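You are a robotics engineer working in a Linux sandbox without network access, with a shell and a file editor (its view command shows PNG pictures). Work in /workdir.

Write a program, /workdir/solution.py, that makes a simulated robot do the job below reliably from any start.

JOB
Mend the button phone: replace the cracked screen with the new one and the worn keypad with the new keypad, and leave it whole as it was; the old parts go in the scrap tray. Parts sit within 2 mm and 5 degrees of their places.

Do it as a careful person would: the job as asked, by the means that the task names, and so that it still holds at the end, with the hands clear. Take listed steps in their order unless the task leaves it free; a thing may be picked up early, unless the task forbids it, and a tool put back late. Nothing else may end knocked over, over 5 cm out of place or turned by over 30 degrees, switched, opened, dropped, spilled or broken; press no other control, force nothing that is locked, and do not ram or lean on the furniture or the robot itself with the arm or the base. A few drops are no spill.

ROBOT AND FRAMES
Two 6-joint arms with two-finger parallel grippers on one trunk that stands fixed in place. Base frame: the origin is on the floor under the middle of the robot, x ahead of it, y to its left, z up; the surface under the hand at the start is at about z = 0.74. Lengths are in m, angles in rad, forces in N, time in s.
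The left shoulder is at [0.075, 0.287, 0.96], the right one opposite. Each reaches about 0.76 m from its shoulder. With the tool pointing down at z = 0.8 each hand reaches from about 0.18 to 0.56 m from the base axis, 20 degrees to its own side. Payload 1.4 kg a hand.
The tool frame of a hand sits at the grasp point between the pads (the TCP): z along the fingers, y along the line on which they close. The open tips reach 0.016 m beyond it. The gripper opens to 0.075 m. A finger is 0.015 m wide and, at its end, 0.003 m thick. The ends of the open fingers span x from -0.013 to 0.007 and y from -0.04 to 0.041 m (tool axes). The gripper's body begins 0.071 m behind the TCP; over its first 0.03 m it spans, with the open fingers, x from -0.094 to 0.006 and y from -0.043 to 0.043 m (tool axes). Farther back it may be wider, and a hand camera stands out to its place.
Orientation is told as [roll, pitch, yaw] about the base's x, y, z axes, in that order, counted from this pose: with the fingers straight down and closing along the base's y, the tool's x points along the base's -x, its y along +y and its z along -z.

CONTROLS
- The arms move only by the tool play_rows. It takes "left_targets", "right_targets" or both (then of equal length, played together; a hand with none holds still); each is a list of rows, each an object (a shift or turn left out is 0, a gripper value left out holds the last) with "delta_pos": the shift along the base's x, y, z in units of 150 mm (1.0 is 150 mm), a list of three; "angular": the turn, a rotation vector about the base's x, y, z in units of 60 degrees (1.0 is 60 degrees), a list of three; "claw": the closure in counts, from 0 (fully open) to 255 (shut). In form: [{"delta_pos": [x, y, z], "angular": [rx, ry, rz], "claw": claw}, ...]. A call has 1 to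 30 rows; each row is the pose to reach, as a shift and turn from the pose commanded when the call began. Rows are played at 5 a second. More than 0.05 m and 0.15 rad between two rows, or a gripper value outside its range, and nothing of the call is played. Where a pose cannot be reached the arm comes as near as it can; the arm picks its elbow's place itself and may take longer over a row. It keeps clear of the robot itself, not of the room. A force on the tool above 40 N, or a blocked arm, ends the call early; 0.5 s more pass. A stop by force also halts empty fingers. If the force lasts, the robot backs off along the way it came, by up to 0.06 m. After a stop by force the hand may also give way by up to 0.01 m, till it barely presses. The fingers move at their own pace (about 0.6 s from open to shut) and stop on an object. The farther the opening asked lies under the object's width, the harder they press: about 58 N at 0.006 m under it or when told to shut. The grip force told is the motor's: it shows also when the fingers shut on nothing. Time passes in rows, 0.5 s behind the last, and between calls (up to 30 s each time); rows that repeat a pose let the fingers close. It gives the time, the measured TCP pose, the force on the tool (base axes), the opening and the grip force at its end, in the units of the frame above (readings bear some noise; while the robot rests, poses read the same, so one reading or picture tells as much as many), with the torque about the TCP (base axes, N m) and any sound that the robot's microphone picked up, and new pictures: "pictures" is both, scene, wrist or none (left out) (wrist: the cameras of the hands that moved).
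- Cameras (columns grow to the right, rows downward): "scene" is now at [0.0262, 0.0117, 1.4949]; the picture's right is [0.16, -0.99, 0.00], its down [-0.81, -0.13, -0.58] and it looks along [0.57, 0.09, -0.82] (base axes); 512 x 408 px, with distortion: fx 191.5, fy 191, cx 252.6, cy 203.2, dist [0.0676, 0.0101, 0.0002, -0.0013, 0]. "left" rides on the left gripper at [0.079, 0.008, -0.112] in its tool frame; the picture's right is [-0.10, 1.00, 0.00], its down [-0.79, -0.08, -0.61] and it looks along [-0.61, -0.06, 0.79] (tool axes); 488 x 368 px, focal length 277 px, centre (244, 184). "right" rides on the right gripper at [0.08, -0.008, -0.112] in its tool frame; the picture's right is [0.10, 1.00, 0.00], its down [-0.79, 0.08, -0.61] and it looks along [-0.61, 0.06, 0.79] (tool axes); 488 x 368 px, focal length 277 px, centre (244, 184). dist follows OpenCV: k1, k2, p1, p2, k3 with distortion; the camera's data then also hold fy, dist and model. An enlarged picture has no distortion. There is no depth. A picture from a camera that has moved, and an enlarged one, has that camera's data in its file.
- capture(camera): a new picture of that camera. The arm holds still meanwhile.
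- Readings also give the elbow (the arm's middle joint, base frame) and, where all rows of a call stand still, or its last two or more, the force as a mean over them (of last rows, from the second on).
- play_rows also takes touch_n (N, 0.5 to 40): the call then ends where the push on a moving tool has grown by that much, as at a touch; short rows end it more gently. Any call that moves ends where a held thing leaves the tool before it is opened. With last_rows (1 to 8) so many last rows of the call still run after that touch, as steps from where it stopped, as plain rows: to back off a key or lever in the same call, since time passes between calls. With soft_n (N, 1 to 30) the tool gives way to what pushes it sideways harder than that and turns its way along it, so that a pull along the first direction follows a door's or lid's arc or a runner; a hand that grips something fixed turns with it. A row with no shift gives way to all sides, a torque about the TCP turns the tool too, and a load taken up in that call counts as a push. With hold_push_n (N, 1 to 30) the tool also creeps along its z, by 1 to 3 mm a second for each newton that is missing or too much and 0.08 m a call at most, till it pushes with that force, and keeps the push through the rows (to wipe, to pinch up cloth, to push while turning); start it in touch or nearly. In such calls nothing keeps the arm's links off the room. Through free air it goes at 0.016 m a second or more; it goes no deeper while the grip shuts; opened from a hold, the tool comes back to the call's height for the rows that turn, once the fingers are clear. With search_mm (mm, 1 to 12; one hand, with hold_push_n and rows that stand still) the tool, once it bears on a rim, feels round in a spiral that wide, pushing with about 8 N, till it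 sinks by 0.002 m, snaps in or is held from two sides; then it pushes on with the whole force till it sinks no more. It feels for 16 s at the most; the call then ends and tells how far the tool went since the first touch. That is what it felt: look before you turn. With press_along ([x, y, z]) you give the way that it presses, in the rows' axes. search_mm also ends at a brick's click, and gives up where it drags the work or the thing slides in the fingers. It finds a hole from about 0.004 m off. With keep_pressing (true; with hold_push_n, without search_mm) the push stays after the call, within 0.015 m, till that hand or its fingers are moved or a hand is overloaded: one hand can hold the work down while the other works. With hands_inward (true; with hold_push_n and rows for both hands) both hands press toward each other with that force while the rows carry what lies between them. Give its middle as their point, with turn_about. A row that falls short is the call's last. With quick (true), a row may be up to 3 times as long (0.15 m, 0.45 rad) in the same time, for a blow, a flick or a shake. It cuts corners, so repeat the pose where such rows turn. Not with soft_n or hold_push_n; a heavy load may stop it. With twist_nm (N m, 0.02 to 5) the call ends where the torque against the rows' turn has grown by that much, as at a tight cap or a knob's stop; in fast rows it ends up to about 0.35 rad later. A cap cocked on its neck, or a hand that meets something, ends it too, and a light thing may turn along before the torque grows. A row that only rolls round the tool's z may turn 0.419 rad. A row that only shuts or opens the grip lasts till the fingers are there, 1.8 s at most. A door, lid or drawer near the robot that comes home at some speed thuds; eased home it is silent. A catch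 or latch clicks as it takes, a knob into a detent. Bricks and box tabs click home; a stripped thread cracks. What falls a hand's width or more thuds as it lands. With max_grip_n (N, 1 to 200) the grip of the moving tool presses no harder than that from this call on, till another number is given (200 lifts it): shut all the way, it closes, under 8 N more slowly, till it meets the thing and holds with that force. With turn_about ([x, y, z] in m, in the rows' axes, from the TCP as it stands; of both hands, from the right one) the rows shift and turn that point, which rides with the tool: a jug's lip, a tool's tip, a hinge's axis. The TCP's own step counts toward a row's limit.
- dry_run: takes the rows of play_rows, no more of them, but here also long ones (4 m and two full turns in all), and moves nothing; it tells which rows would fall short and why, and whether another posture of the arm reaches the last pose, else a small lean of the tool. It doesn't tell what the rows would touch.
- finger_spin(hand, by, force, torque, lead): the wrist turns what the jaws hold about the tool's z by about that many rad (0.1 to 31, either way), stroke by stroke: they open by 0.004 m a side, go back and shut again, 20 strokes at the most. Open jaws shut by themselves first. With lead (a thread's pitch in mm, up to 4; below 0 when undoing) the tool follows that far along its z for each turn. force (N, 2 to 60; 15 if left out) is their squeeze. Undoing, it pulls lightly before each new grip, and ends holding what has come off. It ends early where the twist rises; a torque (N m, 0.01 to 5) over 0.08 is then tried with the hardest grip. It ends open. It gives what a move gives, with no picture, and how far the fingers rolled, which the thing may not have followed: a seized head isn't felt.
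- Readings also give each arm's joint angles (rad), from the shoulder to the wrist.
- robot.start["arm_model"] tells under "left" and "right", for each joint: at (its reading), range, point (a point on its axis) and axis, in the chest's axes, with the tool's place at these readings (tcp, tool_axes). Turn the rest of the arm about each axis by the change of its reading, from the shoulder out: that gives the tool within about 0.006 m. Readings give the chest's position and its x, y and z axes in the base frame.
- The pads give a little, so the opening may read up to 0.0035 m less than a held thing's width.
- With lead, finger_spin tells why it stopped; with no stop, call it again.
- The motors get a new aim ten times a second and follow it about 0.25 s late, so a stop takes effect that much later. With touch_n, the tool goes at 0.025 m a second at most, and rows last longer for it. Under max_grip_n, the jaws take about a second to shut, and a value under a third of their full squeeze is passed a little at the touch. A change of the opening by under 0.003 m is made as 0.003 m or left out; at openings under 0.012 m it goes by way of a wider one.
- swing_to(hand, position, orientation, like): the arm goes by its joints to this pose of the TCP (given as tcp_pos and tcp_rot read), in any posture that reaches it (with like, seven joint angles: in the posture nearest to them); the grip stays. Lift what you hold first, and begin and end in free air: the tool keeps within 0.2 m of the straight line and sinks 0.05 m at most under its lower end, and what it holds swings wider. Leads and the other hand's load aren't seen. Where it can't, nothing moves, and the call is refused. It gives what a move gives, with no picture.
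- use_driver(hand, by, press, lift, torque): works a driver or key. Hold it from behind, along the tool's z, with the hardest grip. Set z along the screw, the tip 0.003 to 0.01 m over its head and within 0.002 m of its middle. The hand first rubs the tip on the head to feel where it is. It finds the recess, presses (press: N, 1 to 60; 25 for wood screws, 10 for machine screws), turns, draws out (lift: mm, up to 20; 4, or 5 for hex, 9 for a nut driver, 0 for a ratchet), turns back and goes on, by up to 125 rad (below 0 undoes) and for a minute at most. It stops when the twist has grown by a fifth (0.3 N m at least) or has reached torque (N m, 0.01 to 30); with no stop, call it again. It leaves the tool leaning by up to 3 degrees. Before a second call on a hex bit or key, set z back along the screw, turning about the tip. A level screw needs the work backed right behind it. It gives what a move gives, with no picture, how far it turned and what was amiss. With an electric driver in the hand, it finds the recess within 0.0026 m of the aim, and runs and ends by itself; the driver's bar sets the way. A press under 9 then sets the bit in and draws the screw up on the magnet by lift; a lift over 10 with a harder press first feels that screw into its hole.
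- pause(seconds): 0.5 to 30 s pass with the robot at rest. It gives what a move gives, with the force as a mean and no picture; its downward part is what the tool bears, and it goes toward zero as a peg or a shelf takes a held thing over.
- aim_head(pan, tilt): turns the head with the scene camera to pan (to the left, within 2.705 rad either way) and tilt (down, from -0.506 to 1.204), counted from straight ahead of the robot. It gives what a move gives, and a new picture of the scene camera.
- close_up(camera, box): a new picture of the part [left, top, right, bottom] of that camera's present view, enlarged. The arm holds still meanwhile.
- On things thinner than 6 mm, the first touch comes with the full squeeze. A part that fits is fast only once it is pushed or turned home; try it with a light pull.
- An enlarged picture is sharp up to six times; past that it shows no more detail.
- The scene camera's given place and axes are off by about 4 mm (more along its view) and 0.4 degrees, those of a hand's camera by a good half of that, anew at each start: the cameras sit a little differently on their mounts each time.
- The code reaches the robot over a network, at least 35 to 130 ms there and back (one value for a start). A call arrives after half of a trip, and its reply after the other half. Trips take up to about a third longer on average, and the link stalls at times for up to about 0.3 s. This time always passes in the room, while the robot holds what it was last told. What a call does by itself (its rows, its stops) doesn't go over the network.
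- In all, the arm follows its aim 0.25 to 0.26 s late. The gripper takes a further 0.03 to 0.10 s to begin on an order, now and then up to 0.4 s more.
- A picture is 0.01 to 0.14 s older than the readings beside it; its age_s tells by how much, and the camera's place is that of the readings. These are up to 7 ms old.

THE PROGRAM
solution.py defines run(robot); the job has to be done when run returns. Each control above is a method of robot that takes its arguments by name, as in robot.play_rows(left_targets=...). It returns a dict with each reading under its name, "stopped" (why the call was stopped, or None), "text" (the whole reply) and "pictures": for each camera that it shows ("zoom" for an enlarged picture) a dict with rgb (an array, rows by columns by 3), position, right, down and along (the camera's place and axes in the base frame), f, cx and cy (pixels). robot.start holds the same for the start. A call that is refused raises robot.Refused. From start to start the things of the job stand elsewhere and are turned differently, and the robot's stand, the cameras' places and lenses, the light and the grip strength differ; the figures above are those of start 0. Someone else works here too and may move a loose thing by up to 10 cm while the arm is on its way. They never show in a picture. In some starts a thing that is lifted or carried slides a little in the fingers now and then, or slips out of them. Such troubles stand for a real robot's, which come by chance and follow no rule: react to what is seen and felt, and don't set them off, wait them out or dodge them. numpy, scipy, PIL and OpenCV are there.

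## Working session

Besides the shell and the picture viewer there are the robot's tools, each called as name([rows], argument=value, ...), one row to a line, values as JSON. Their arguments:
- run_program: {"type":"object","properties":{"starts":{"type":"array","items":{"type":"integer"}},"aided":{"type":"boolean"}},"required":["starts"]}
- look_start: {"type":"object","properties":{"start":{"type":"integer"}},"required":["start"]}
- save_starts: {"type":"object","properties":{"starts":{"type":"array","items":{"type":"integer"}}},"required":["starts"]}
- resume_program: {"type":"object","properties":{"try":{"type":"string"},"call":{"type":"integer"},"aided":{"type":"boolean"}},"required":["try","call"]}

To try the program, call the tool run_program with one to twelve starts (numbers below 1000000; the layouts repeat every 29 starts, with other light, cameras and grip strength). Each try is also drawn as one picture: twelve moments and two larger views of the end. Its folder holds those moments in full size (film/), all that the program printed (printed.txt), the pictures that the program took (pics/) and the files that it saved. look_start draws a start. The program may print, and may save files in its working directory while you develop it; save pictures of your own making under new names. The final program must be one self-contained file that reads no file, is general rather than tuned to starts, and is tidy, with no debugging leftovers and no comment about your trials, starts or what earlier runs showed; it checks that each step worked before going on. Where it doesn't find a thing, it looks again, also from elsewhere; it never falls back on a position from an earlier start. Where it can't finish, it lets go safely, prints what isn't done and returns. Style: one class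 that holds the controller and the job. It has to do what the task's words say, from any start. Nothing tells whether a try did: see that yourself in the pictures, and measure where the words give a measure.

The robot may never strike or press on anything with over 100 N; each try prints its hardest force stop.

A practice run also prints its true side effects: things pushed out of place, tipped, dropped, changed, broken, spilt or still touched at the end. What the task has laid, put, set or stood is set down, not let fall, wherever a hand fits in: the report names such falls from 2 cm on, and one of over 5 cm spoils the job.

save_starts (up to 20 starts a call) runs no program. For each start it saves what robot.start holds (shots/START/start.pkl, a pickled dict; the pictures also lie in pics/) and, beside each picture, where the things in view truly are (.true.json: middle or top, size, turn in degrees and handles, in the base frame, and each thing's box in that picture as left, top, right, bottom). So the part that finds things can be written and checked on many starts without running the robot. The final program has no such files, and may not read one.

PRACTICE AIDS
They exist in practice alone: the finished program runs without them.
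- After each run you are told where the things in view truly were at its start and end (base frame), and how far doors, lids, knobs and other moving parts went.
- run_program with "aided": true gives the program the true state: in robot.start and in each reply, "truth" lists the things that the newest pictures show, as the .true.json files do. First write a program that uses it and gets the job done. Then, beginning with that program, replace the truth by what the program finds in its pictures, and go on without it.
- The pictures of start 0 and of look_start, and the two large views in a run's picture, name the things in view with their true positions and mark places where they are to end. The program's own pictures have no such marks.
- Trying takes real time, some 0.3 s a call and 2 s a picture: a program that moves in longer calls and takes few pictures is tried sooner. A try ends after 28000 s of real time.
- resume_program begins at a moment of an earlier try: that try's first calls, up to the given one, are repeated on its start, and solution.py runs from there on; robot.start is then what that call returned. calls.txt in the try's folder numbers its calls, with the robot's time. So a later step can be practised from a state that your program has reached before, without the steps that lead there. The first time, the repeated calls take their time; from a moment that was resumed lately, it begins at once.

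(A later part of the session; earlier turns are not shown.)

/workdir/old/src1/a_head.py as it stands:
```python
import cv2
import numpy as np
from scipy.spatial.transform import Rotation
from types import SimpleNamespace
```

```bash
cd /workdir && cat mk.sh && wc -l src/* && cat src/a_head.py src/b_model.py src/c_geom.py
```

```text
cat src/[a-y]_*.py > solution.py
if [ "$1" != final ]; then cat src/z_debug.py >> solution.py; fi
python3 -m py_compile solution.py
   11 src/a_head.py
   47 src/b_model.py
   54 src/c_geom.py
  280 src/d_vision.py
   56 src/e_kin.py
  431 src/f_job.py
   59 src/z_debug.py
  938 total
"""Mends the button phone: shell off, old parts into the scrap tray, new screen and keypad in, shell on.

Lengths are in mm, angles in rad, forces in N; poses are 4 x 4 matrices. A thing's frame lies in the middle of its
underside, with x toward the phone's screen end. A hand's frame is the tool frame, moved out to the fingertips.
"""
from types import SimpleNamespace

import cv2
import numpy as np
from scipy.spatial.transform import Rotation


# ---------------------------------------------------------------- how things look

CORNERS = np.array([(1, -1), (1, 1), (-1, 1), (-1, -1)])
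BENCH, FINGER, WALL_SHADE = (105, 135, 103), (40, 40, 38), 0.7
FINGER_SECTIONS = [(-0.5, -5.5, 6, 0, 2.8), (-30.5, -33, 6, 0, 7), (-74.5, -75, 6, 0, 27)]
BOARD = 26.0


def block(x, y, long, wide, radius, foot, top, colour, step=2.0, clear=False):
    """An upright prism on a rounded rectangle. Its edges are sampled every step mm, or not at all for 0."""
    return SimpleNamespace(**locals())


def keypad_model(base, key, colours):
    return ([block(0, 0, 49.85, 40.65, 1.4, 0, 5.17, base)]
            + [block(15.76, 11.8 * j, 12.25, 11.05, 2, 5.17, 8.5, colours[j + 1]) for j in (-1, 0, 1)]
            + [block(6 - 8.1 * i, 11.8 * j, 7.35, 11.05, 2, 5.17, 8.5, key) for i in range(4) for j in (-1, 0, 1)])


def shifted(model, x, y, z):
    return [block(**{**vars(b), "x": b.x + x, "y": b.y + y, "foot": b.foot + z, "top": b.top + z}) for b in model]


BRACKETS = [(x, inward, side) for x, inward in ((-52.1, 1), (0.1, -1), (1.9, 1), (50.1, -1)) for side in (-1, 1)]
HOLDER = ([block(0, 0, 175.2, 83.4, 4.7, 0, 5.8, (58, 56, 57), 3)]
          + [block(81 * i, 35 * j, 7.1, 7.1, 3.55, 6.5, 6.5, (190, 188, 180), 1.5) for i, j in CORNERS]
          + [block(65.55, 0, 12.5, 33.7, 1, 23.7, 23.7, (120, 122, 125)),
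             block(0, 0, 118, 50, 7.5, 20, BOARD, (45, 44, 44), 0),
             block(-65.55, 0, 12.5, 33.7, 1, 23.7, 23.7, (120, 122, 125)),
             block(0, 0, 108, 44, 3.2, BOARD, BOARD, (45, 115, 70))]
          + [block(8.6 * i - 44.38, 11.8 * j, 4.82, 4.82, 2.41, BOARD, BOARD, (205, 165, 65), 2.5)
             for i in range(5) for j in (-1, 0, 1)]
          + [block(*chip, 0, BOARD, BOARD, (50, 48, 46))
             for chip in ((8, 0, 3, 20), (30, 8, 12, 12), (24, -9, 8, 6), (36, -9, 6, 8))]
          + [block(x + 1.8 * i, 21.6 * j, 4.8, 1.2, 0, BOARD, 28.3, (30, 30, 30), 0) for x, i, j in BRACKETS]
          + [block(x, 19.8 * j, 1.2, 4.8, 0, BOARD, 28.3, (30, 30, 30), 0) for x, _, j in BRACKETS])
SHELL = [block(0, 0, 117.85, 49.9, 7.1, 0, 7, (48, 85, 145)),
         block(-26, 0, 45.4, 36.3, 0, 7.64, 7.64, (90, 90, 60), clear=True),
         block(26.47, 0, 39.9, 36.4, 0, 7.64, 7.64, (70, 75, 60), clear=True),
         block(51.8, 0, 1.6, 12, 0.8, 7.64, 7.64, (30, 30, 30))]
SCREEN = [block(0, 0, 45.6, 40.55, 1, 0, 5.37, (195, 190, 180), 1.5),
          block(0, 0, 42.85, 37.85, 0, 5.37, 5.37, (48, 54, 54), 1),
          block(-19.27, 0, 4.3, 37.85, 0, 5.37, 5.37, (190, 125, 40), 1)]
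NEW_KEYPAD = keypad_model((135, 135, 132), (200, 198, 190), [(180, 52, 45), (58, 58, 60), (45, 135, 65)])
WORN_KEYPAD = keypad_model((115, 90, 50), (165, 130, 65), [(150, 85, 55), (115, 90, 55), (110, 110, 50)])
TRAY = [block(0, 0, 170, 130, 15, 0, 0, BENCH, 0), block(0, 0, 150, 110, 10, 0, 24, (170, 55, 45), 4)]


# ---------------------------------------------------------------- poses

def pose(x=0.0, y=0.0, z=0.0, yaw=0.0, pitch=0.0, roll=0.0):
    matrix = np.eye(4)
    matrix[:3, :3] = Rotation.from_euler("xyz", [roll, pitch, yaw]).as_matrix()
    matrix[:3, 3] = x, y, z
    return matrix


def inverse(matrix):
    return np.linalg.inv(matrix)


def apply(matrix, points):
    return np.asarray(points, float) @ matrix[:3, :3].T + matrix[:3, 3]


def moved(matrix, shift=(0, 0, 0), turn=(0, 0, 0)):
    """The pose shifted, and turned about its own origin, in the outer frame's axes."""
    result = matrix.copy()
    result[:3, :3] = Rotation.from_rotvec(turn).as_matrix() @ matrix[:3, :3]
    result[:3, 3] += shift
    return result


def difference(goal, now):
    """The shift and the rotation vector that take one pose to the other."""
    turn = Rotation.from_matrix(goal[:3, :3] @ now[:3, :3].T).as_rotvec()
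    return np.r_[goal[:3, 3] - now[:3, 3], turn]


def straight_path(start, end, step):
    """Poses from start (left out) to end, at most step mm and 0.12 rad apart."""
    change = difference(end, start)
    count = int(max(length(change[:3]) / step, length(change[3:]) / 0.12)) + 1
    return [moved(start, *np.split(change * (k + 1) / count, 2)) for k in range(count)]


def yaw_of(matrix):
    return float(np.arctan2(-matrix[0, 1], matrix[1, 1]))


def tilt_of(matrix):
    return float(np.arccos(np.clip(matrix[2, 2], -1, 1)))


def levelled(matrix):
    return pose(*matrix[:3, 3], yaw_of(matrix))


def length(vector):
    return float(np.linalg.norm(vector))
```

```bash
cd /workdir && cat src/d_vision.py src/e_kin.py
```

```text
# ---------------------------------------------------------------- pictures

def make_view(picture):
    """A picture with its lens and the pose that the robot gives for its camera."""
    camera = np.eye(4)
    axes = np.column_stack([picture["right"], picture["down"], picture["along"]])
    camera[:3, :3] = Rotation.from_matrix(axes).as_matrix()
    camera[:3, 3] = 1000 * np.asarray(picture["position"])
    return SimpleNamespace(rgb=np.asarray(picture["rgb"], np.float32), camera=camera, f=picture["f"],
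                           centre=np.array([picture["cx"], picture["cy"]]) - 0.5, fingers=[])


def project(view, points):
    """Pixels of points given in the camera's frame."""
    return view.f * points[..., :2] / np.maximum(points[..., 2:], 5.0) + view.centre


def sample(image, pixels, mode=cv2.INTER_LINEAR):
    return cv2.remap(image, pixels.astype(np.float32), None, mode, borderMode=cv2.BORDER_REPLICATE)


def stitched(views, centre, span):
    """Joins pictures taken from one point into a view straight down on this part of the bench, 1 mm a pixel."""
    eye = views[0].camera[:3, 3]
    x, y = np.meshgrid(np.arange(-span[0], span[0]), np.arange(span[1], -span[1], -1))
    ground = np.stack([x, y, 0 * x], -1) + centre
    rgb = np.zeros(ground.shape, np.float32)
    for view in views:
        pixels = project(view, apply(inverse(view.camera), ground))
        inside = np.all((pixels >= 0) & (pixels < view.rgb.shape[1::-1]), axis=-1)
        rgb[inside] = sample(view.rgb, pixels, cv2.INTER_CUBIC)[inside].clip(0, 255)
    return SimpleNamespace(rgb=rgb, camera=pose(*eye, roll=np.pi), f=eye[2] - centre[2], fingers=[],
                           centre=(eye - ground[0, 0])[:2] * (1, -1))


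def outline(block, step):
    """Points round a block's rounded rectangle, and the outward normals there."""
    half = np.array([block.long, block.wide]) / 2 - block.radius
    points, normals = [], []
    for k, (start, end) in enumerate(zip(CORNERS, np.roll(CORNERS, -1, 0))):
        count = int(np.ceil(length((end - start) * half) / step))
        for share in (np.arange(count) + 0.5) / max(count, 1):
            points.append((start + share * (end - start)) * half)
            normals.append(k * np.pi / 2)
        count = int(np.ceil(2 * block.radius / step)) if block.radius >= 1 else 0
        for share in (np.arange(count) + 0.5) / max(count, 1):
            points.append(end * half)
            normals.append((k + share) * np.pi / 2)
    normals = np.c_[np.cos(normals), np.sin(normals)]
    return np.array(points) + block.radius * normals + (block.x, block.y), normals


def polygon(block, z):
    half = np.array([block.long, block.wide]) / 2 - block.radius
    angles = (np.arange(4)[:, None] + np.linspace(0, 1, 7)) * np.pi / 2
    arcs = block.radius * np.stack([np.cos(angles), np.sin(angles)], -1)
    flat = (np.roll(CORNERS, -1, 0)[:, None] * half + arcs).reshape(-1, 2) + (block.x, block.y)
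    return np.c_[flat, np.full(len(flat), z)]


def fill(image, pixels, value):
    hull = cv2.convexHull(np.round(16 * np.clip(pixels, -8000, 8000)).astype(np.int32))
    cv2.fillConvexPoly(image, hull, value, shift=4)


def paint(view, scene, index):
    """Draws the (model, pose in the camera) pairs from the lowest up, as a map of face numbers.

    Gives the map, the faces' colours, and the number of each model's first face. A block has two faces, wall
    and top; face 0 is the bench and face 1 the fingers. The indexed model shows through windows above it."""
    faces = np.zeros(view.rgb.shape[:2], np.float32)
    colours, firsts = [BENCH, FINGER], []
    for number, (model, placed) in enumerate(scene):
        firsts.append(len(colours))
        below = faces.copy()
        for block in model:
            top = project(view, apply(placed, polygon(block, block.top)))
            if block.foot < block.top:
                foot = project(view, apply(placed, polygon(block, block.foot)))
                fill(faces, np.vstack([top, foot]), len(colours))
            fill(faces, top, len(colours) + 1)
            if block.clear and number > index:
                faces = np.where(faces == len(colours) + 1, below, faces)
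            colours += [np.multiply(block.colour, WALL_SHADE), block.colour]
    hidden = np.zeros(faces.shape, np.uint8)
    for piece in view.fingers:
        fill(hidden, project(view, piece), 1)
    faces[cv2.dilate(hidden, np.ones((9, 9), np.uint8)) > 0] = 1
    return faces, np.array(colours, float), firsts


def visible_edges(view, scene, index):
    """The edge points of one model of the scene that the camera should see.

    Gives the points, their outward normals in the picture and the change of colour along those normals."""
    model, placed = scene[index]
    faces, colours, firsts = paint(view, scene, index)
    points, tangents, owners = [], [], []
    for k, block in enumerate(model):
        if block.step:
            flat, normals = outline(block, block.step)
            for side, z in enumerate((block.foot, block.top)):
                if side or block.foot < block.top:
                    points.append(np.c_[flat, np.full(len(flat), z)])
                    tangents.append(np.c_[-normals[:, 1], normals[:, 0], np.zeros(len(flat))])
                    owners.append(np.full(len(flat), firsts[index] + 2 * k + side))
    points, tangents, owners = np.vstack(points), np.vstack(tangents), np.concatenate(owners)
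    pixels = project(view, apply(placed, points))
    along = project(view, apply(placed, points + 0.1 * tangents)) - pixels
    normals = np.c_[-along[:, 1], along[:, 0]] / (np.linalg.norm(along, axis=1, keepdims=True) + 1e-9)
    inner, outer = sample(faces, np.stack([pixels - 1.5 * normals, pixels + 1.5 * normals]),
                          cv2.INTER_NEAREST).astype(int)
    change = colours[outer] - colours[inner]
    contrast = np.linalg.norm(change, axis=1)
    keep = (inner == owners) & (outer != 1) & (outer // 2 != owners // 2) & (contrast > 25)
    keep &= np.all((pixels > 4) & (pixels < np.array(faces.shape[::-1]) - 5), axis=1)
    return SimpleNamespace(points=points[keep], normals=normals[keep], change=change[keep] / contrast[keep, None],
                           owners=owners[keep] - firsts[index])


def match_edges(view, edges, placed, reach):
    """Looks along each normal, up to reach pixels, for the expected change of colour."""
    pixels = project(view, apply(placed, edges.points))
    offsets = np.arange(-reach - 1.5, reach + 1.6, 0.5)
    smooth = cv2.GaussianBlur(view.rgb, (0, 0), 0.7 if reach < 8 else 1.2)
    profiles = sample(smooth, pixels[:, None] + offsets[:, None] * edges.normals[:, None], cv2.INTER_CUBIC)
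    levels = np.einsum("nkc,nc->nk", profiles, edges.change)
    slopes = levels[:, 4:] - levels[:, :-4]
    middle, before, after = slopes[:, 1:-1], slopes[:, :-2], slopes[:, 2:]
    offsets = offsets[3:-3]
    strength = middle / (profiles[:, 3:-3].mean(axis=2) + 25)
    peaks = (middle >= before) & (middle >= after) & (strength > 0.07)
    merit = np.where(peaks, np.sqrt(np.abs(strength)) * np.exp(-0.5 * (offsets / reach) ** 2), 0)
    best = np.arange(len(pixels)), merit.argmax(axis=1)
    bend = np.minimum(before[best] - 2 * middle[best] + after[best], -1e-6)
    found = offsets[best[1]] + 0.25 * np.clip((before[best] - after[best]) / bend, -1, 1)
    return pixels + found[:, None] * edges.normals, merit[best] > 0


def adjust(view, edges, placed, prior, stiffness, reach):
    """Robust least squares of a pose on the matched edges, held toward a prior pose.

    Gives the pose and which edge points agree with it."""
    targets, valid = match_edges(view, edges, placed, reach)
    for scale in np.geomspace(max(reach, 2), max(reach / 4, 1.2), 6):
        points = apply(placed, edges.points)
        misses = np.sum((targets - project(view, points)) * edges.normals, axis=1)
        weights = valid * np.clip(1 - (misses / scale) ** 2, 0, 1) ** 2 / (1 + reach / 4) ** 2
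        depth = points[:, 2:]
        slope = view.f / depth * np.c_[edges.normals, -np.sum(edges.normals * points[:, :2] / depth, axis=1)]
        jacobian = np.c_[slope, np.cross(points - placed[:3, 3], slope)]
        step = np.linalg.solve(jacobian.T @ (weights[:, None] * jacobian) + stiffness,
                               jacobian.T @ (weights * misses) + stiffness @ difference(prior, placed))
        placed = moved(placed, step[:3], step[3:])
    return placed, valid & (np.abs(misses) < 1.2)


def firmness(shift, turn, axes=np.eye(3)):
    """The weight matrix of a prior with these spreads (mm, rad) along and about the given axes."""
    weights = np.zeros((6, 6))
    weights[:3, :3] = axes @ np.diag(np.ones(3) / np.square(shift)) @ axes.T
    weights[3:, 3:] = axes @ np.diag(np.ones(3) / np.square(turn)) @ axes.T
    return weights


def fit(view, scene, index, stiffness, reaches=(10, 5, 3, 2)):
    """Fits one model of the scene to the picture; gives its pose and the share of its edges that were found."""
    scene = list(scene)
    model, prior = scene[index]
    placed, score = prior, 0.0
    for reach in reaches:
        edges = visible_edges(view, scene, index)
        if len(edges.points) < 25:
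            return prior, 0.0
        placed, agree = adjust(view, edges, placed, prior, stiffness, reach)
        scene[index], score = (model, placed), float(agree.mean())
    return placed, score


def candidates(view, camera, model, centre, span, yaws, count, grain=1.5):
    """Likely level poses of a model within span of centre, by matching its top in a view from above."""
    top = max(block.top for block in model)
    radius = int(max(np.linalg.norm(polygon(block, 0), axis=1).max() for block in model) / grain) + 4
    axes = [c + grain * np.arange(-int(s / grain) - radius, int(s / grain) + radius + 1) for c, s in zip(centre, span)]
    x, y = np.meshgrid(*axes)
    ground = np.stack([x, y, np.full(x.shape, centre[2] + top)], -1)
    blur = max(0.4 * grain * view.f / length(camera[:3, 3] - centre), 0.3)
    above = sample(cv2.GaussianBlur(view.rgb, (0, 0), blur), project(view, apply(inverse(camera), ground)))
    above = shade_free(above)
    scores = []
    for yaw in yaws:
        pattern = np.full((2 * radius + 1, 2 * radius + 1, 3), BENCH, np.float32)
        mask = np.zeros(pattern.shape[:2], np.uint8)
        for block in model:
            corners = apply(pose(yaw=yaw), polygon(block, 0))[:, :2] / grain + radius
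            fill(pattern, corners, block.colour)
            fill(mask, corners, 1)
        scores.append(cv2.matchTemplate(above, shade_free(pattern), cv2.TM_CCOEFF_NORMED, mask=mask))
    scores = np.nan_to_num(np.array(scores), nan=-1, posinf=-1, neginf=-1)
    found = []
    for _ in range(count):
        k, row, column = np.unravel_index(scores.argmax(), scores.shape)
        found.append((pose(axes[0][column + radius], axes[1][row + radius], centre[2], yaws[k]), scores.max()))
        alike = np.cos(np.asarray(yaws) - yaws[k]) > 0.8
        scores[alike, max(row - 4, 0):row + 5, max(column - 4, 0):column + 5] = -1
    return found


def shade_free(rgb):
    """Brightness and two hues on a log scale, with the hues stressed, so that shadows count for little."""
    red, green, blue = cv2.split(np.log(cv2.GaussianBlur(rgb, (0, 0), 0.8) + 20))
    return cv2.merge([(red + green + blue) / 3, 1.5 * (red - green), 1.5 * (blue - (red + green) / 2)])


def finger_pieces(width):
    """The fingers at this opening as convex pieces in the tool's frame, the two tips first."""
    pieces = []
    for pair in zip(FINGER_SECTIONS, FINGER_SECTIONS[1:]):
        for side in (1, -1):
            pieces.append(np.array([(x, side * (width / 2 + y), z) for z, back, front, inner, outer in pair
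                                    for x in (back, front) for y in (inner, outer)]))
    return pieces


def finger_edges(view, tool, width):
    """Points on the outline of the fingertips, as seen with the tool at this pose in the camera."""
    points, normals = [], []
    for piece in finger_pieces(width)[:2]:
        pixels = project(view, apply(tool, piece))
        hull = cv2.convexHull(pixels.astype(np.float32), returnPoints=False).ravel()
        for a, b in zip(hull, np.roll(hull, -1)):
            if max(piece[a, 2], piece[b, 2]) == piece[:, 2].max():
                along = (pixels[b] - pixels[a]) / length(pixels[b] - pixels[a])
                for share in np.linspace(0.2, 0.8, 12):
                    points.append(piece[a] + share * (piece[b] - piece[a]))
                    normals.append((along[1], -along[0]))
    change = np.subtract(BENCH, FINGER) / length(np.subtract(BENCH, FINGER))
    return SimpleNamespace(points=np.array(points), normals=np.array(normals), change=np.tile(change, (len(points), 1)))


def slide_search(view, scene, index, reach):
    """Slides a model across the picture, up to reach pixels, to where its edges answer best."""
    placed = scene[index][1]
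    edges = visible_edges(view, scene, index)
    if len(edges.points) < 25:
        return placed, 0.0
    some = slice(None, None, len(edges.points) // 300 + 1)
    pixels, normals = project(view, apply(placed, edges.points[some]))[:, None], edges.normals[some, None]
    steps = np.arange(-reach, reach + 1, 2.0)
    shifts = np.stack(np.meshgrid(steps, steps), -1).reshape(-1, 2)
    smooth = cv2.GaussianBlur(view.rgb, (0, 0), 1.2)
    inner, outer = sample(smooth, pixels + shifts - 2 * normals), sample(smooth, pixels + shifts + 2 * normals)
    answers = np.einsum("nkc,nc->nk", outer - inner, edges.change[some]) / ((outer + inner)[..., 1] / 2 + 25)
    answers = np.tanh(np.maximum(answers, -0.05) / 0.5).mean(axis=0)
    shift = shifts[answers.argmax()] * np.median(apply(placed, edges.points)[:, 2]) / view.f
    return moved(placed, (*shift, 0)), float(answers.max())


def track(view, scene, index, shift, turn, good):
    """Fits a model that may lie off its pose by about shift (mm) and turn (rad), searching wider until it is good."""
    model, prior = scene[index]
    stiffness = firmness(shift, turn)
    reach = int(np.clip(2 * shift * view.f / prior[2, 3], 8, 44))

    def scene_with(placed):
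        return scene[:index] + [(model, placed)] + scene[index + 1:]

    def refined(placed):
        return fit(view, scene_with(placed), index, stiffness, (6, 4, 3, 2))

    best = refined(slide_search(view, scene, index, reach)[0])
    if best[1] < good:
        ray = prior[:3, 3] / length(prior[:3, 3])
        guesses = [moved(prior, 1.5 * shift * depth * ray) @ pose(yaw=turn * yaw, pitch=1.2 * turn * pitch)
                   for depth in (-1, 0, 1) for yaw in (-1, 0, 1) for pitch in (-1, 0, 1)]
        slid = sorted((slide_search(view, scene_with(guess), index, reach) for guess in guesses), key=lambda s: -s[1])
        best = max([best, refined(prior)] + [refined(placed) for placed, _ in slid[:3]], key=lambda f: f[1])
    return best


# ---------------------------------------------------------------- arm kinematics

DOWN = np.diag([-1.0, 1, -1, 1])
TIPS = pose(z=16.5)
TIP_CORNER = 6.2
JOINT_STIFFNESS = np.array([80, 80, 80, 10, 10, 10]) * 1000.0
JOINT_LAG = np.array([2.5, 10, 3, 1, 2.5, 2.5]) / 1000


def make_chain(reading, hand):
    """The six joints of an arm in the base frame, from the robot's own arm model."""
    model = reading["arm_model"][hand]
    chest, tool = np.eye(4), np.eye(4)
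    chest[:3, :3] = Rotation.from_matrix(np.transpose(reading["chest axes"])).as_matrix()
    chest[:3, 3] = 1000 * np.array(reading["chest position"])
    tool[:3, :3] = Rotation.from_matrix(np.transpose(model["tool_axes"])).as_matrix()
    tool[:3, 3] = 1000 * np.array(model["tcp"])
    used = np.linalg.norm(model["axis"], axis=1) > 0.5
    axes = np.array(model["axis"])[used] @ chest[:3, :3].T
    return SimpleNamespace(at=np.array(model["at"])[used], limits=np.array(model["range"])[used],
                           tool=chest @ tool @ TIPS, points=apply(chest, 1000 * np.array(model["point"])[used]),
                           axes=axes / np.linalg.norm(axes, axis=1, keepdims=True))


def forward(chain, joints):
    """The tool's pose and its Jacobian at these joint angles."""
    frame, points, axes = np.eye(4), [], []
    turns = Rotation.from_rotvec(chain.axes * (joints - chain.at)[:, None]).as_matrix()
    for point, axis, turn in zip(chain.points, chain.axes, turns):
        points.append(apply(frame, point))
        axes.append(frame[:3, :3] @ axis)
        link = np.eye(4)
        link[:3, :3], link[:3, 3] = turn, point - turn @ point
        frame = frame @ link
    tool = frame @ chain.tool
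    return tool, np.c_[np.cross(axes, tool[:3, 3] - np.array(points)), axes].T


def solve_joints(chain, tool, joints):
    """Joint angles near the given ones that reach the tool's pose, or None."""
    weights = np.array([1, 1, 1, 200, 200, 200])
    for _ in range(40):
        now, jacobian = forward(chain, joints)
        miss, jacobian = weights * difference(tool, now), weights[:, None] * jacobian
        if length(miss) < 0.005:
            return joints
        step = np.linalg.solve(jacobian.T @ jacobian + (1 + miss @ miss) * np.eye(6), jacobian.T @ miss)
        joints = np.clip(joints + step, *chain.limits.T)
    return None


def grip_pose(lean, height):
    """A hand that leans forward over the middle of a part, with its lowest point at this height."""
    return pose(10 * abs(lean) - 7, 0, height + 11.5 * max(-lean, 0), pitch=-lean) @ DOWN @ pose(-TIP_CORNER)
```

```bash
cd /workdir && cat src/f_job.py
```

```text
# ---------------------------------------------------------------- the job

TABLE = 740.0
AREA_CENTRE, AREA_SPAN = np.array([440.0, -20.0, TABLE]), (250, 470)
TRAVEL_HEIGHT = TABLE + 46
SCREEN_SEAT, KEYPAD_SEAT, SHELL_SEAT = pose(26, 0, BOARD), pose(-26, 0, BOARD), pose(0, 0, BOARD)


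def make_thing(name, model, rest=0.0, seat=None, squeeze=20):
    """Something on the bench. It lies rest mm above the bench when loose; a part has a seat in the phone."""
    return SimpleNamespace(name=name, model=model, rest=rest, seat=seat, squeeze=squeeze,
                           long=model[0].long, wide=model[0].wide, pose=None, fitted=False)


class PhoneMender:
    """Controls the two arms by their cameras and does the job. A step that fails raises RuntimeError."""

    def __init__(self, robot):
        self.robot, self.reading, self.heard = robot, robot.start, ""
        self.hands = [self.make_hand("left", 1), self.make_hand("right", -1)]
        self.phone = make_thing("phone", HOLDER)
        self.tray = make_thing("scrap tray", TRAY)
        self.old_screen = make_thing("cracked screen", SCREEN, seat=SCREEN_SEAT)
        self.old_keypad = make_thing("worn keypad", WORN_KEYPAD, seat=KEYPAD_SEAT)
        self.screen = make_thing("new screen", SCREEN, 13, SCREEN_SEAT)
        self.keypad = make_thing("new keypad", NEW_KEYPAD, 13, KEYPAD_SEAT)
        self.shell = make_thing("front shell", SHELL, seat=SHELL_SEAT, squeeze=40)
        self.parts = [self.old_screen, self.screen, self.old_keypad, self.keypad, self.shell]
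        self.old_screen.fitted = self.old_keypad.fitted = self.shell.fitted = True

    def make_hand(self, name, side):
        """The state of an arm: fix corrects its readings, mount is its pose in its camera, held that of its load."""
        hand = SimpleNamespace(name=name, chain=make_chain(self.reading, name), fix=np.zeros(6), load=None, held=None,
                               lens=make_view(self.reading["pictures"][name]), parked=False, calibrated=False,
                               home=pose(270, 400 * side, TABLE + 220, 0.3 * side) @ DOWN)
        hand.command = self.read(hand)
        hand.mount = inverse(hand.lens.camera) @ hand.command
        return hand

    # ------------------------------------------------------------ readings

    def read(self, hand):
        position, angles = self.reading[hand.name + "_tcp_pos"], self.reading[hand.name + "_tcp_rot"]
        return pose(*np.multiply(position, 1000), *angles[::-1]) @ DOWN @ TIPS

    def tool(self, hand):
        return moved(self.read(hand), hand.fix[:3], hand.fix[3:])

    def width(self, hand):
        return 1000 * self.reading[hand.name + "_width"]

    def push(self, hand):
        return self.reading[hand.name + "_wrist_force"][2]

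    def joints_for(self, hand, tool):
        joints = solve_joints(hand.chain, tool, np.delete(self.reading[hand.name + "_joint angles"], 2))
        if joints is None:
            raise RuntimeError(f"the {hand.name} hand cannot reach there")
        return joints

    # ------------------------------------------------------------ motion

    def swing(self, hand, tool):
        tcp = tool @ inverse(TIPS) @ DOWN
        self.reading = self.robot.swing_to(hand=hand.name, position=(tcp[:3, 3] / 1000).tolist(),
                                           orientation=Rotation.from_matrix(tcp[:3, :3]).as_euler("xyz").tolist())
        hand.command = tool

    def play(self, hand, commands, width=None, step=25, **options):
        """Commands these poses one after the other, in rows of at most step mm."""
        path = []
        for start, end in zip([hand.command] + commands, commands):
            path += straight_path(start, end, step)
        for first in range(0, len(path), 30):
            rows = []
            for command in path[first:first + 30]:
                change = difference(command @ inverse(TIPS), hand.command @ inverse(TIPS))
                rows.append({"delta_pos": (change[:3] / 150).tolist(), "angular": (change[3:] * 3 / np.pi).tolist()})
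                if width is not None:
                    rows[-1]["claw"] = round(255 * (1 - min(width, 75) / 75))
            self.reading = self.robot.play_rows(**{hand.name + "_targets": rows}, **options)
            hand.command, hand.parked = command, False
            self.heard += "".join(line for line in self.reading["text"].splitlines() if line.startswith("heard"))
            stopped = self.reading["stopped"]
            if stopped:
                self.swing(hand, self.read(hand))
                raise RuntimeError(f"the {hand.name} hand was stopped: {stopped}")

    def move(self, hand, *goals, **options):
        """Takes the hand along straight lines; each joint's command leads by what friction holds it back."""
        stops = [self.read(hand)] + [moved(goal, -hand.fix[:3], -hand.fix[3:]) for goal in goals]
        joints, commands = self.joints_for(hand, stops[0]), []
        for start, end in zip(stops, stops[1:]):
            for tool in straight_path(start, end, 18):
                joints, before = self.joints_for(hand, tool), joints
                commands.append(forward(hand.chain, joints + JOINT_LAG * np.tanh((joints - before) / 0.002))[0])
        self.play(hand, commands + commands[-1:], **options)

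    def nudge(self, hand, goal):
        """A small correction by elbow and wrist alone, while friction holds the base and the shoulder."""
        joints = self.joints_for(hand, self.read(hand))
        lag = np.clip(self.joints_for(hand, hand.command) - joints, -0.025, 0.025)[2:]
        weights = np.array([1, 1, 1, 30, 30, 30])
        step = np.linalg.lstsq(weights[:, None] * forward(hand.chain, joints)[1][:, 2:],
                               weights * difference(goal, self.tool(hand)), rcond=None)[0]
        lead = np.sign(step) * np.maximum(np.sign(step) * lag, 0.8 * JOINT_LAG[2:])
        joints[2:] += 0.7 * step + np.where(np.abs(step) > 0.001, lead, lag)
        self.play(hand, [forward(hand.chain, joints)[0]] * 2, step=2)

    def is_at(self, hand, goal, across, height):
        miss = difference(goal, self.tool(hand))
        return length(miss[:2]) < across and abs(miss[2]) < height

    def settle(self, hand, goal, across, height):
        for _ in range(8):
            if not self.is_at(hand, goal, across, height):
                self.nudge(hand, goal)

    def press(self, hand, force, **options):
        """Loads the soft joints so that the hand, which is in touch, pushes straight down with this force."""
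        joints = self.joints_for(hand, self.read(hand))
        joints = joints - force * forward(hand.chain, joints)[1][2] / JOINT_STIFFNESS
        self.play(hand, [forward(hand.chain, joints)[0]] * 2, step=8, **options)

    def rise(self, hand, height=TRAVEL_HEIGHT):
        tool = self.tool(hand)
        if tool[2, 3] < height - 4:
            self.move(hand, moved(tool, (0, 0, 4)), moved(tool, (0, 0, height - tool[2, 3])))

    def park(self, hand):
        if not hand.parked:
            self.rise(hand, TABLE + 110)
            self.swing(hand, hand.home)
            hand.parked = True

    def travel(self, hand, goal, **options):
        """Takes the hand to a goal above everything on the bench, with the other hand out of the way."""
        for other in self.hands:
            if other is not hand:
                self.park(other)
        self.rise(hand)
        above = moved(goal, (0, 0, max(TRAVEL_HEIGHT - goal[2, 3], 0)))
        self.move(hand, above, goal, **options)

    def reaches(self, hand, tool):
        """Whether the hand reaches this pose, and the air above it, with room left in every joint."""
        for height in (0, 110 + TABLE - tool[2, 3]):
            joints = solve_joints(hand.chain, moved(tool, (0, 0, height)), hand.chain.at)
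            if joints is None or np.any(np.abs(joints - hand.chain.limits.T) < (0.15, 0.15, 0.55, 0.1, 0.15, 0.15)):
                return False
        return True

    # ------------------------------------------------------------ seeing

    def model_of(self, thing):
        fitted = [part for part in self.parts if part.fitted and thing is self.phone]
        return sum((shifted(part.model, *part.seat[:3, 3]) for part in fitted), thing.model)

    def scene(self, view, thing):
        """The thing and what may hide it, as the camera sees them, and the thing's place in that list."""
        near = [other for other in [self.phone] + self.parts if other is not thing and not other.fitted
                and other.pose is not None and length((other.pose - thing.pose)[:2, 3]) < 75]
        things = sorted(near + [thing], key=lambda other: other.pose[2, 3])
        return [(self.model_of(other), inverse(view.camera) @ other.pose) for other in things], things.index(thing)

    def zoom(self, camera, lens, points):
        """An enlarged picture of these points, which are given in the camera's frame."""
        size, pixels = np.array(lens.rgb.shape[1::-1]), project(lens, points)
        low, high = pixels.min(axis=0).clip(0, size), pixels.max(axis=0).clip(0, size)
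        extent = np.floor(size * max(*(high - low) / size, 0.17))
        corner = np.floor(np.clip((low + high - extent) / 2, 0, size - extent))
        reply = self.robot.close_up(camera=camera, box=np.r_[corner, corner + extent].astype(int).tolist())
        return make_view(reply["pictures"]["zoom"])

    def look(self, hand, thing, margin):
        """A picture from the hand's camera of a thing and margin mm round it."""
        camera = self.tool(hand) @ inverse(hand.mount)
        if hand.load:
            hand.load.pose = self.tool(hand) @ hand.held
        corners = np.c_[CORNERS * (thing.long / 2 + margin, thing.wide / 2 + margin), np.zeros(4)]
        view = self.zoom(hand.name, hand.lens, apply(inverse(camera) @ thing.pose, corners))
        view.camera, view.fingers = camera, [apply(hand.mount, piece) for piece in finger_pieces(self.width(hand))]
        return view

    def overview(self):
        """The whole working area from the head, with both arms out of the way."""
        for hand in self.hands:
            self.park(hand)
        way = AREA_CENTRE - make_view(self.robot.start["pictures"]["scene"]).camera[:3, 3]
        self.reading = self.robot.aim_head(pan=0.0, tilt=float(np.arctan2(-way[2], way[0])))
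        lens = make_view(self.reading["pictures"]["scene"])
        halves = [np.c_[(CORNERS + (0, side)) * AREA_SPAN / (1, 2), np.zeros(4)] + AREA_CENTRE for side in (-1, 1)]
        views = [self.zoom("scene", lens, apply(inverse(lens.camera), half)) for half in halves]
        return stitched(views, AREA_CENTRE, np.add(AREA_SPAN, 50))

    def spot(self, view, thing, centre, span, yaws):
        """Looks for a thing that lies about level within span of centre; notes its pose if it is there."""
        model, best = self.model_of(thing), 1.25
        stiffness = firmness((4, 4, 4 if view.fingers else 1), (0.02, 0.02, 0.1), view.camera[:3, :3].T)
        for guess, likeness in candidates(view, view.camera, model, centre, span, yaws, 3, 1 + thing.long / 60):
            placed, score = fit(view, [(model, inverse(view.camera) @ guess)], 0, stiffness, (8, 5, 3, 2))
            if likeness + score > best:
                thing.pose, best = levelled(view.camera @ placed), likeness + score
        return best > 1.25

    def search(self, *things):
        """Finds things anywhere in the working area."""
        view = self.overview()
        for thing in things:
            yaws = np.radians(np.arange(-180, 180, 10 if thing.long < 100 else 6))
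            if not self.spot(view, thing, AREA_CENTRE + (0, 0, thing.rest), AREA_SPAN, yaws):
                raise RuntimeError(f"the {thing.name} was not found")
        return view

    def sight(self, view, thing, shift, turn):
        """The pose of a thing in a picture, where it is known within about shift and turn."""
        placed, score = track(view, *self.scene(view, thing), shift, turn, 0.72)
        if score < 0.5:
            raise RuntimeError(f"the {thing.name} is not where it was")
        return view.camera @ placed

    def register(self, hand, view, shift=2.0, turn=0.015):
        """Corrects the hand's pose by the phone, which stands fixed."""
        correction = self.phone.pose @ inverse(self.sight(view, self.phone, shift, turn))
        view.camera = correction @ view.camera
        hand.fix = difference(view.camera @ hand.mount, self.read(hand))
        if hand.load:
            hand.load.pose = self.tool(hand) @ hand.held

    def measure_load(self, hand, view):
        hand.load.pose = self.sight(view, hand.load, 2.0, 0.03)
        hand.held = inverse(self.tool(hand)) @ hand.load.pose

    def calibrate(self, hand):
        """Finds how the camera sits on the hand from the fingertips, and where the hand is from the phone."""
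        goals = (self.phone.pose @ pose(-30) @ grip_pose(lean, 80) for lean in np.arange(0.15, 1, 0.05))
        self.travel(hand, next(goal for goal in goals if self.reaches(hand, goal)), width=75)
        view, mount = self.look(hand, self.phone, 5), hand.mount
        for reach in (20, 12, 6, 3, 2):
            edges = finger_edges(view, mount, self.width(hand))
            mount, agree = adjust(view, edges, mount, hand.mount, firmness(2.5, 0.005), reach)
        hand.mount = mount
        view.camera = self.tool(hand) @ inverse(mount)
        view.fingers = [apply(mount, piece) for piece in finger_pieces(self.width(hand))]
        self.register(hand, view, 10, 0.05)
        hand.calibrated = True

    def free_spot(self, view):
        """A pose on bare bench for the shell, on the robot's side of the phone."""
        hues = shade_free(view.rgb)[..., 1:]
        taken = np.linalg.norm(hues - np.median(hues, axis=(0, 1)), axis=-1) > 0.22
        taken = cv2.morphologyEx(taken.astype(np.uint8), cv2.MORPH_OPEN, np.ones((3, 3)))
        rows, columns = np.nonzero(cv2.dilate(taken, np.ones((120, 160))) == 0)
        if not len(rows):
            raise RuntimeError("there is no room on the bench")
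        spots = (np.c_[columns, rows] - view.centre) * (1, -1) + view.camera[:2, 3]
        wish = apply(self.phone.pose, (-140, 80, 0))[:2]
        return pose(*spots[np.linalg.norm(spots - wish, axis=1).argmin()], TABLE, yaw_of(self.phone.pose))

    # ------------------------------------------------------------ handling parts

    def choose_grip(self, part, target):
        """The hand and the least lean that reach both the part and its target, a function of the hand."""
        for lean in np.arange(0.18, 0.7, 0.05):
            for hand in sorted(self.hands, key=lambda h: length(h.chain.points[0] - part.pose[:3, 3])):
                if all(self.reaches(hand, place @ grip_pose(lean, 0)) for place in (part.pose, target(hand))):
                    return hand, lean
        raise RuntimeError(f"the {part.name} is out of reach")

    def approach(self, part, target):
        """Brings a hand over a part, wherever that lies by now."""
        for _ in range(4):
            hand, lean = self.choose_grip(part, target)
            if not hand.calibrated:
                self.calibrate(hand)
            self.travel(hand, part.pose @ grip_pose(lean, 25 if part.fitted else 45), width=75)
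            view, yaws = self.look(hand, part, 30), yaw_of(part.pose) + np.radians(np.arange(-12, 13, 4))
            if part.fitted:
                self.register(hand, view, 5, 0.03)
            if part.fitted or self.spot(view, part, part.pose[:3, 3], (24, 24), yaws):
                return hand, lean
            self.search(part)
        raise RuntimeError(f"the {part.name} was not found")

    def pick(self, part, target):
        """Grips a part by its long sides and lifts it; gives the hand that holds it."""
        hand, lean = self.approach(part, target)
        low = 1.8 if part is self.shell else 1.2
        for height in (12, low):
            self.move(hand, part.pose @ grip_pose(lean, height + 1), width=part.wide + 18)
            for _ in range(4):
                self.settle(hand, part.pose @ grip_pose(lean, height), *((0.8, 0.45) if height == low else (2, 2.5)))
                view = self.look(hand, part, 20)
                if part.fitted:
                    self.register(hand, view)
                else:
                    part.pose = levelled(self.sight(view, part, 3.0, 0.02))
                if self.is_at(hand, part.pose @ grip_pose(lean, height), *((1.5, 0.6) if height == low else (4, 5))):
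                    break
        self.play(hand, [hand.command] * 2, width=0, max_grip_n=part.squeeze)
        if not -3.5 < self.width(hand) - part.wide < 1.5:
            raise RuntimeError(f"the fingers missed the {part.name}")
        snapped = part.fitted and part is self.shell
        hand.load, hand.held, part.fitted = part, inverse(self.tool(hand)) @ part.pose, False
        hand.held[1, 3] = 0
        if snapped:
            self.pull_off(hand)
        self.rise(hand, part.pose[2, 3] + 14)
        self.measure_load(hand, self.look(hand, part, 12))
        return hand

    def pull_off(self, hand):
        start = self.read(hand)[2, 3]
        for _ in range(20):
            self.play(hand, [moved(hand.command, (0, 0, 4))] * 2)
            if self.read(hand)[2, 3] > start + 5 - 0.16 * self.push(hand):
                return
        raise RuntimeError("the shell does not come off")

    def release(self, hand):
        part, hand.load = hand.load, None
        self.press(hand, 0.5)
        self.play(hand, [hand.command] * 2, width=part.wide + 18)
        self.rise(hand, self.tool(hand)[2, 3] + 18)

    def lower(self, hand):
        """Goes down until something bears the hand."""
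        for _ in range(20):
            self.play(hand, [moved(hand.command, (0, 0, -4))] * 2)
            if self.push(hand) > 2 and (self.read(hand) - hand.command)[2, 3] > 7:
                return
        raise RuntimeError("nothing was felt under the hand")

    def set_down(self, hand, place):
        part = hand.load
        self.travel(hand, place @ pose(z=7) @ inverse(hand.held))
        self.lower(hand)
        part.pose = levelled(self.tool(hand) @ hand.held)
        self.release(hand)
        part.pose = levelled(self.sight(self.look(hand, part, 20), part, 4.0, 0.04))

    def tray_spot(self, hand, along):
        """A place in the tray, turned the way that the arm reaches best."""
        x, y, z = apply(self.tray.pose, (along, 0, 4))
        return pose(x, y, z, np.arctan2(y - hand.chain.points[0, 1], x - hand.chain.points[0, 0]))

    def scrap(self, part, along):
        hand = self.pick(part, lambda hand: self.tray_spot(hand, along))
        self.travel(hand, self.tray_spot(hand, along) @ pose(z=40) @ inverse(hand.held))
        view = self.look(hand, self.tray, 0)
        self.tray.pose = levelled(self.sight(view, self.tray, 8, 0.03))
        self.set_down(hand, self.tray_spot(hand, along))

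    def misfit(self, part):
        """How far a part is from its seat: across, and upward at its highest corner."""
        corners = np.c_[CORNERS * (part.long, part.wide) / 2, np.zeros(4)]
        offsets = apply(inverse(self.phone.pose @ part.seat) @ part.pose, corners) - corners
        return length(offsets.mean(axis=0)[:2]), offsets[:, 2].max()

    def observe(self, hand, shift=2.0, turn=0.015):
        view = self.look(hand, hand.load, 25)
        self.measure_load(hand, view)
        self.register(hand, view, shift, turn)

    def insert(self, hand):
        """Lines the load up over its seat and lowers it in; tells whether it went in."""
        part = hand.load

        def over(height):
            return self.phone.pose @ part.seat @ pose(z=height) @ inverse(hand.held)

        high, low = (11.5, 4.5) if part is self.shell else (8, 3.6)
        for _ in range(3):
            self.move(hand, over(high))
            self.observe(hand)
            if self.is_at(hand, over(high), 2, 2.5) and length(difference(over(high), self.tool(hand))[3:]) < 0.012:
                break
        self.settle(hand, over(high - 1), 0.8, 1.5)
        for _ in range(4):
            self.settle(hand, over(low), 0.35, 0.7)
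            self.observe(hand)
            if self.is_at(hand, over(low), 0.55, 1.0):
                break
        for height in (1, -0.5, -1):
            self.nudge(hand, over(height))
        self.press(hand, 4)
        self.observe(hand)
        across, up = self.misfit(part)
        return across < 1.3 and up < (4 if part is self.shell else 1.3)

    def install(self, part):
        seat = self.phone.pose @ part.seat
        hand = self.pick(part, lambda hand: seat)
        self.travel(hand, seat @ pose(z=18) @ inverse(hand.held))
        self.observe(hand, 5, 0.03)
        self.heard = ""
        if not any(self.insert(hand) for _ in range(5)):
            raise RuntimeError(f"the {part.name} does not go in")
        if part is self.shell:
            for force in (10, 16, 22, 28):
                if "snap" not in self.heard:
                    self.press(hand, force)
        self.release(hand)
        view = self.look(hand, part, 25)
        self.register(hand, view)
        part.pose = self.sight(view, part, 2.0, 0.03)
        across, up = self.misfit(part)
        if across > 1.5 or up > 1.5:
            raise RuntimeError(f"the {part.name} does not sit in its place")
        part.pose, part.fitted = seat, True

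    def mend(self):
        view = self.search(self.phone, self.tray, self.screen, self.keypad)
        self.phone.pose[2, 3] = TABLE
        for part in (self.old_screen, self.old_keypad, self.shell):
            part.pose = self.phone.pose @ part.seat
        spot = self.free_spot(view)
        self.set_down(self.pick(self.shell, lambda hand: spot), spot)
        ahead = np.sign(self.tray.pose[0, 0])
        self.scrap(self.old_screen, 34 * ahead)
        self.scrap(self.old_keypad, -34 * ahead)
        for part in (self.screen, self.keypad, self.shell):
            self.install(part)
        for hand in self.hands:
            self.park(hand)


def run(robot):
    PhoneMender(robot).mend()
```

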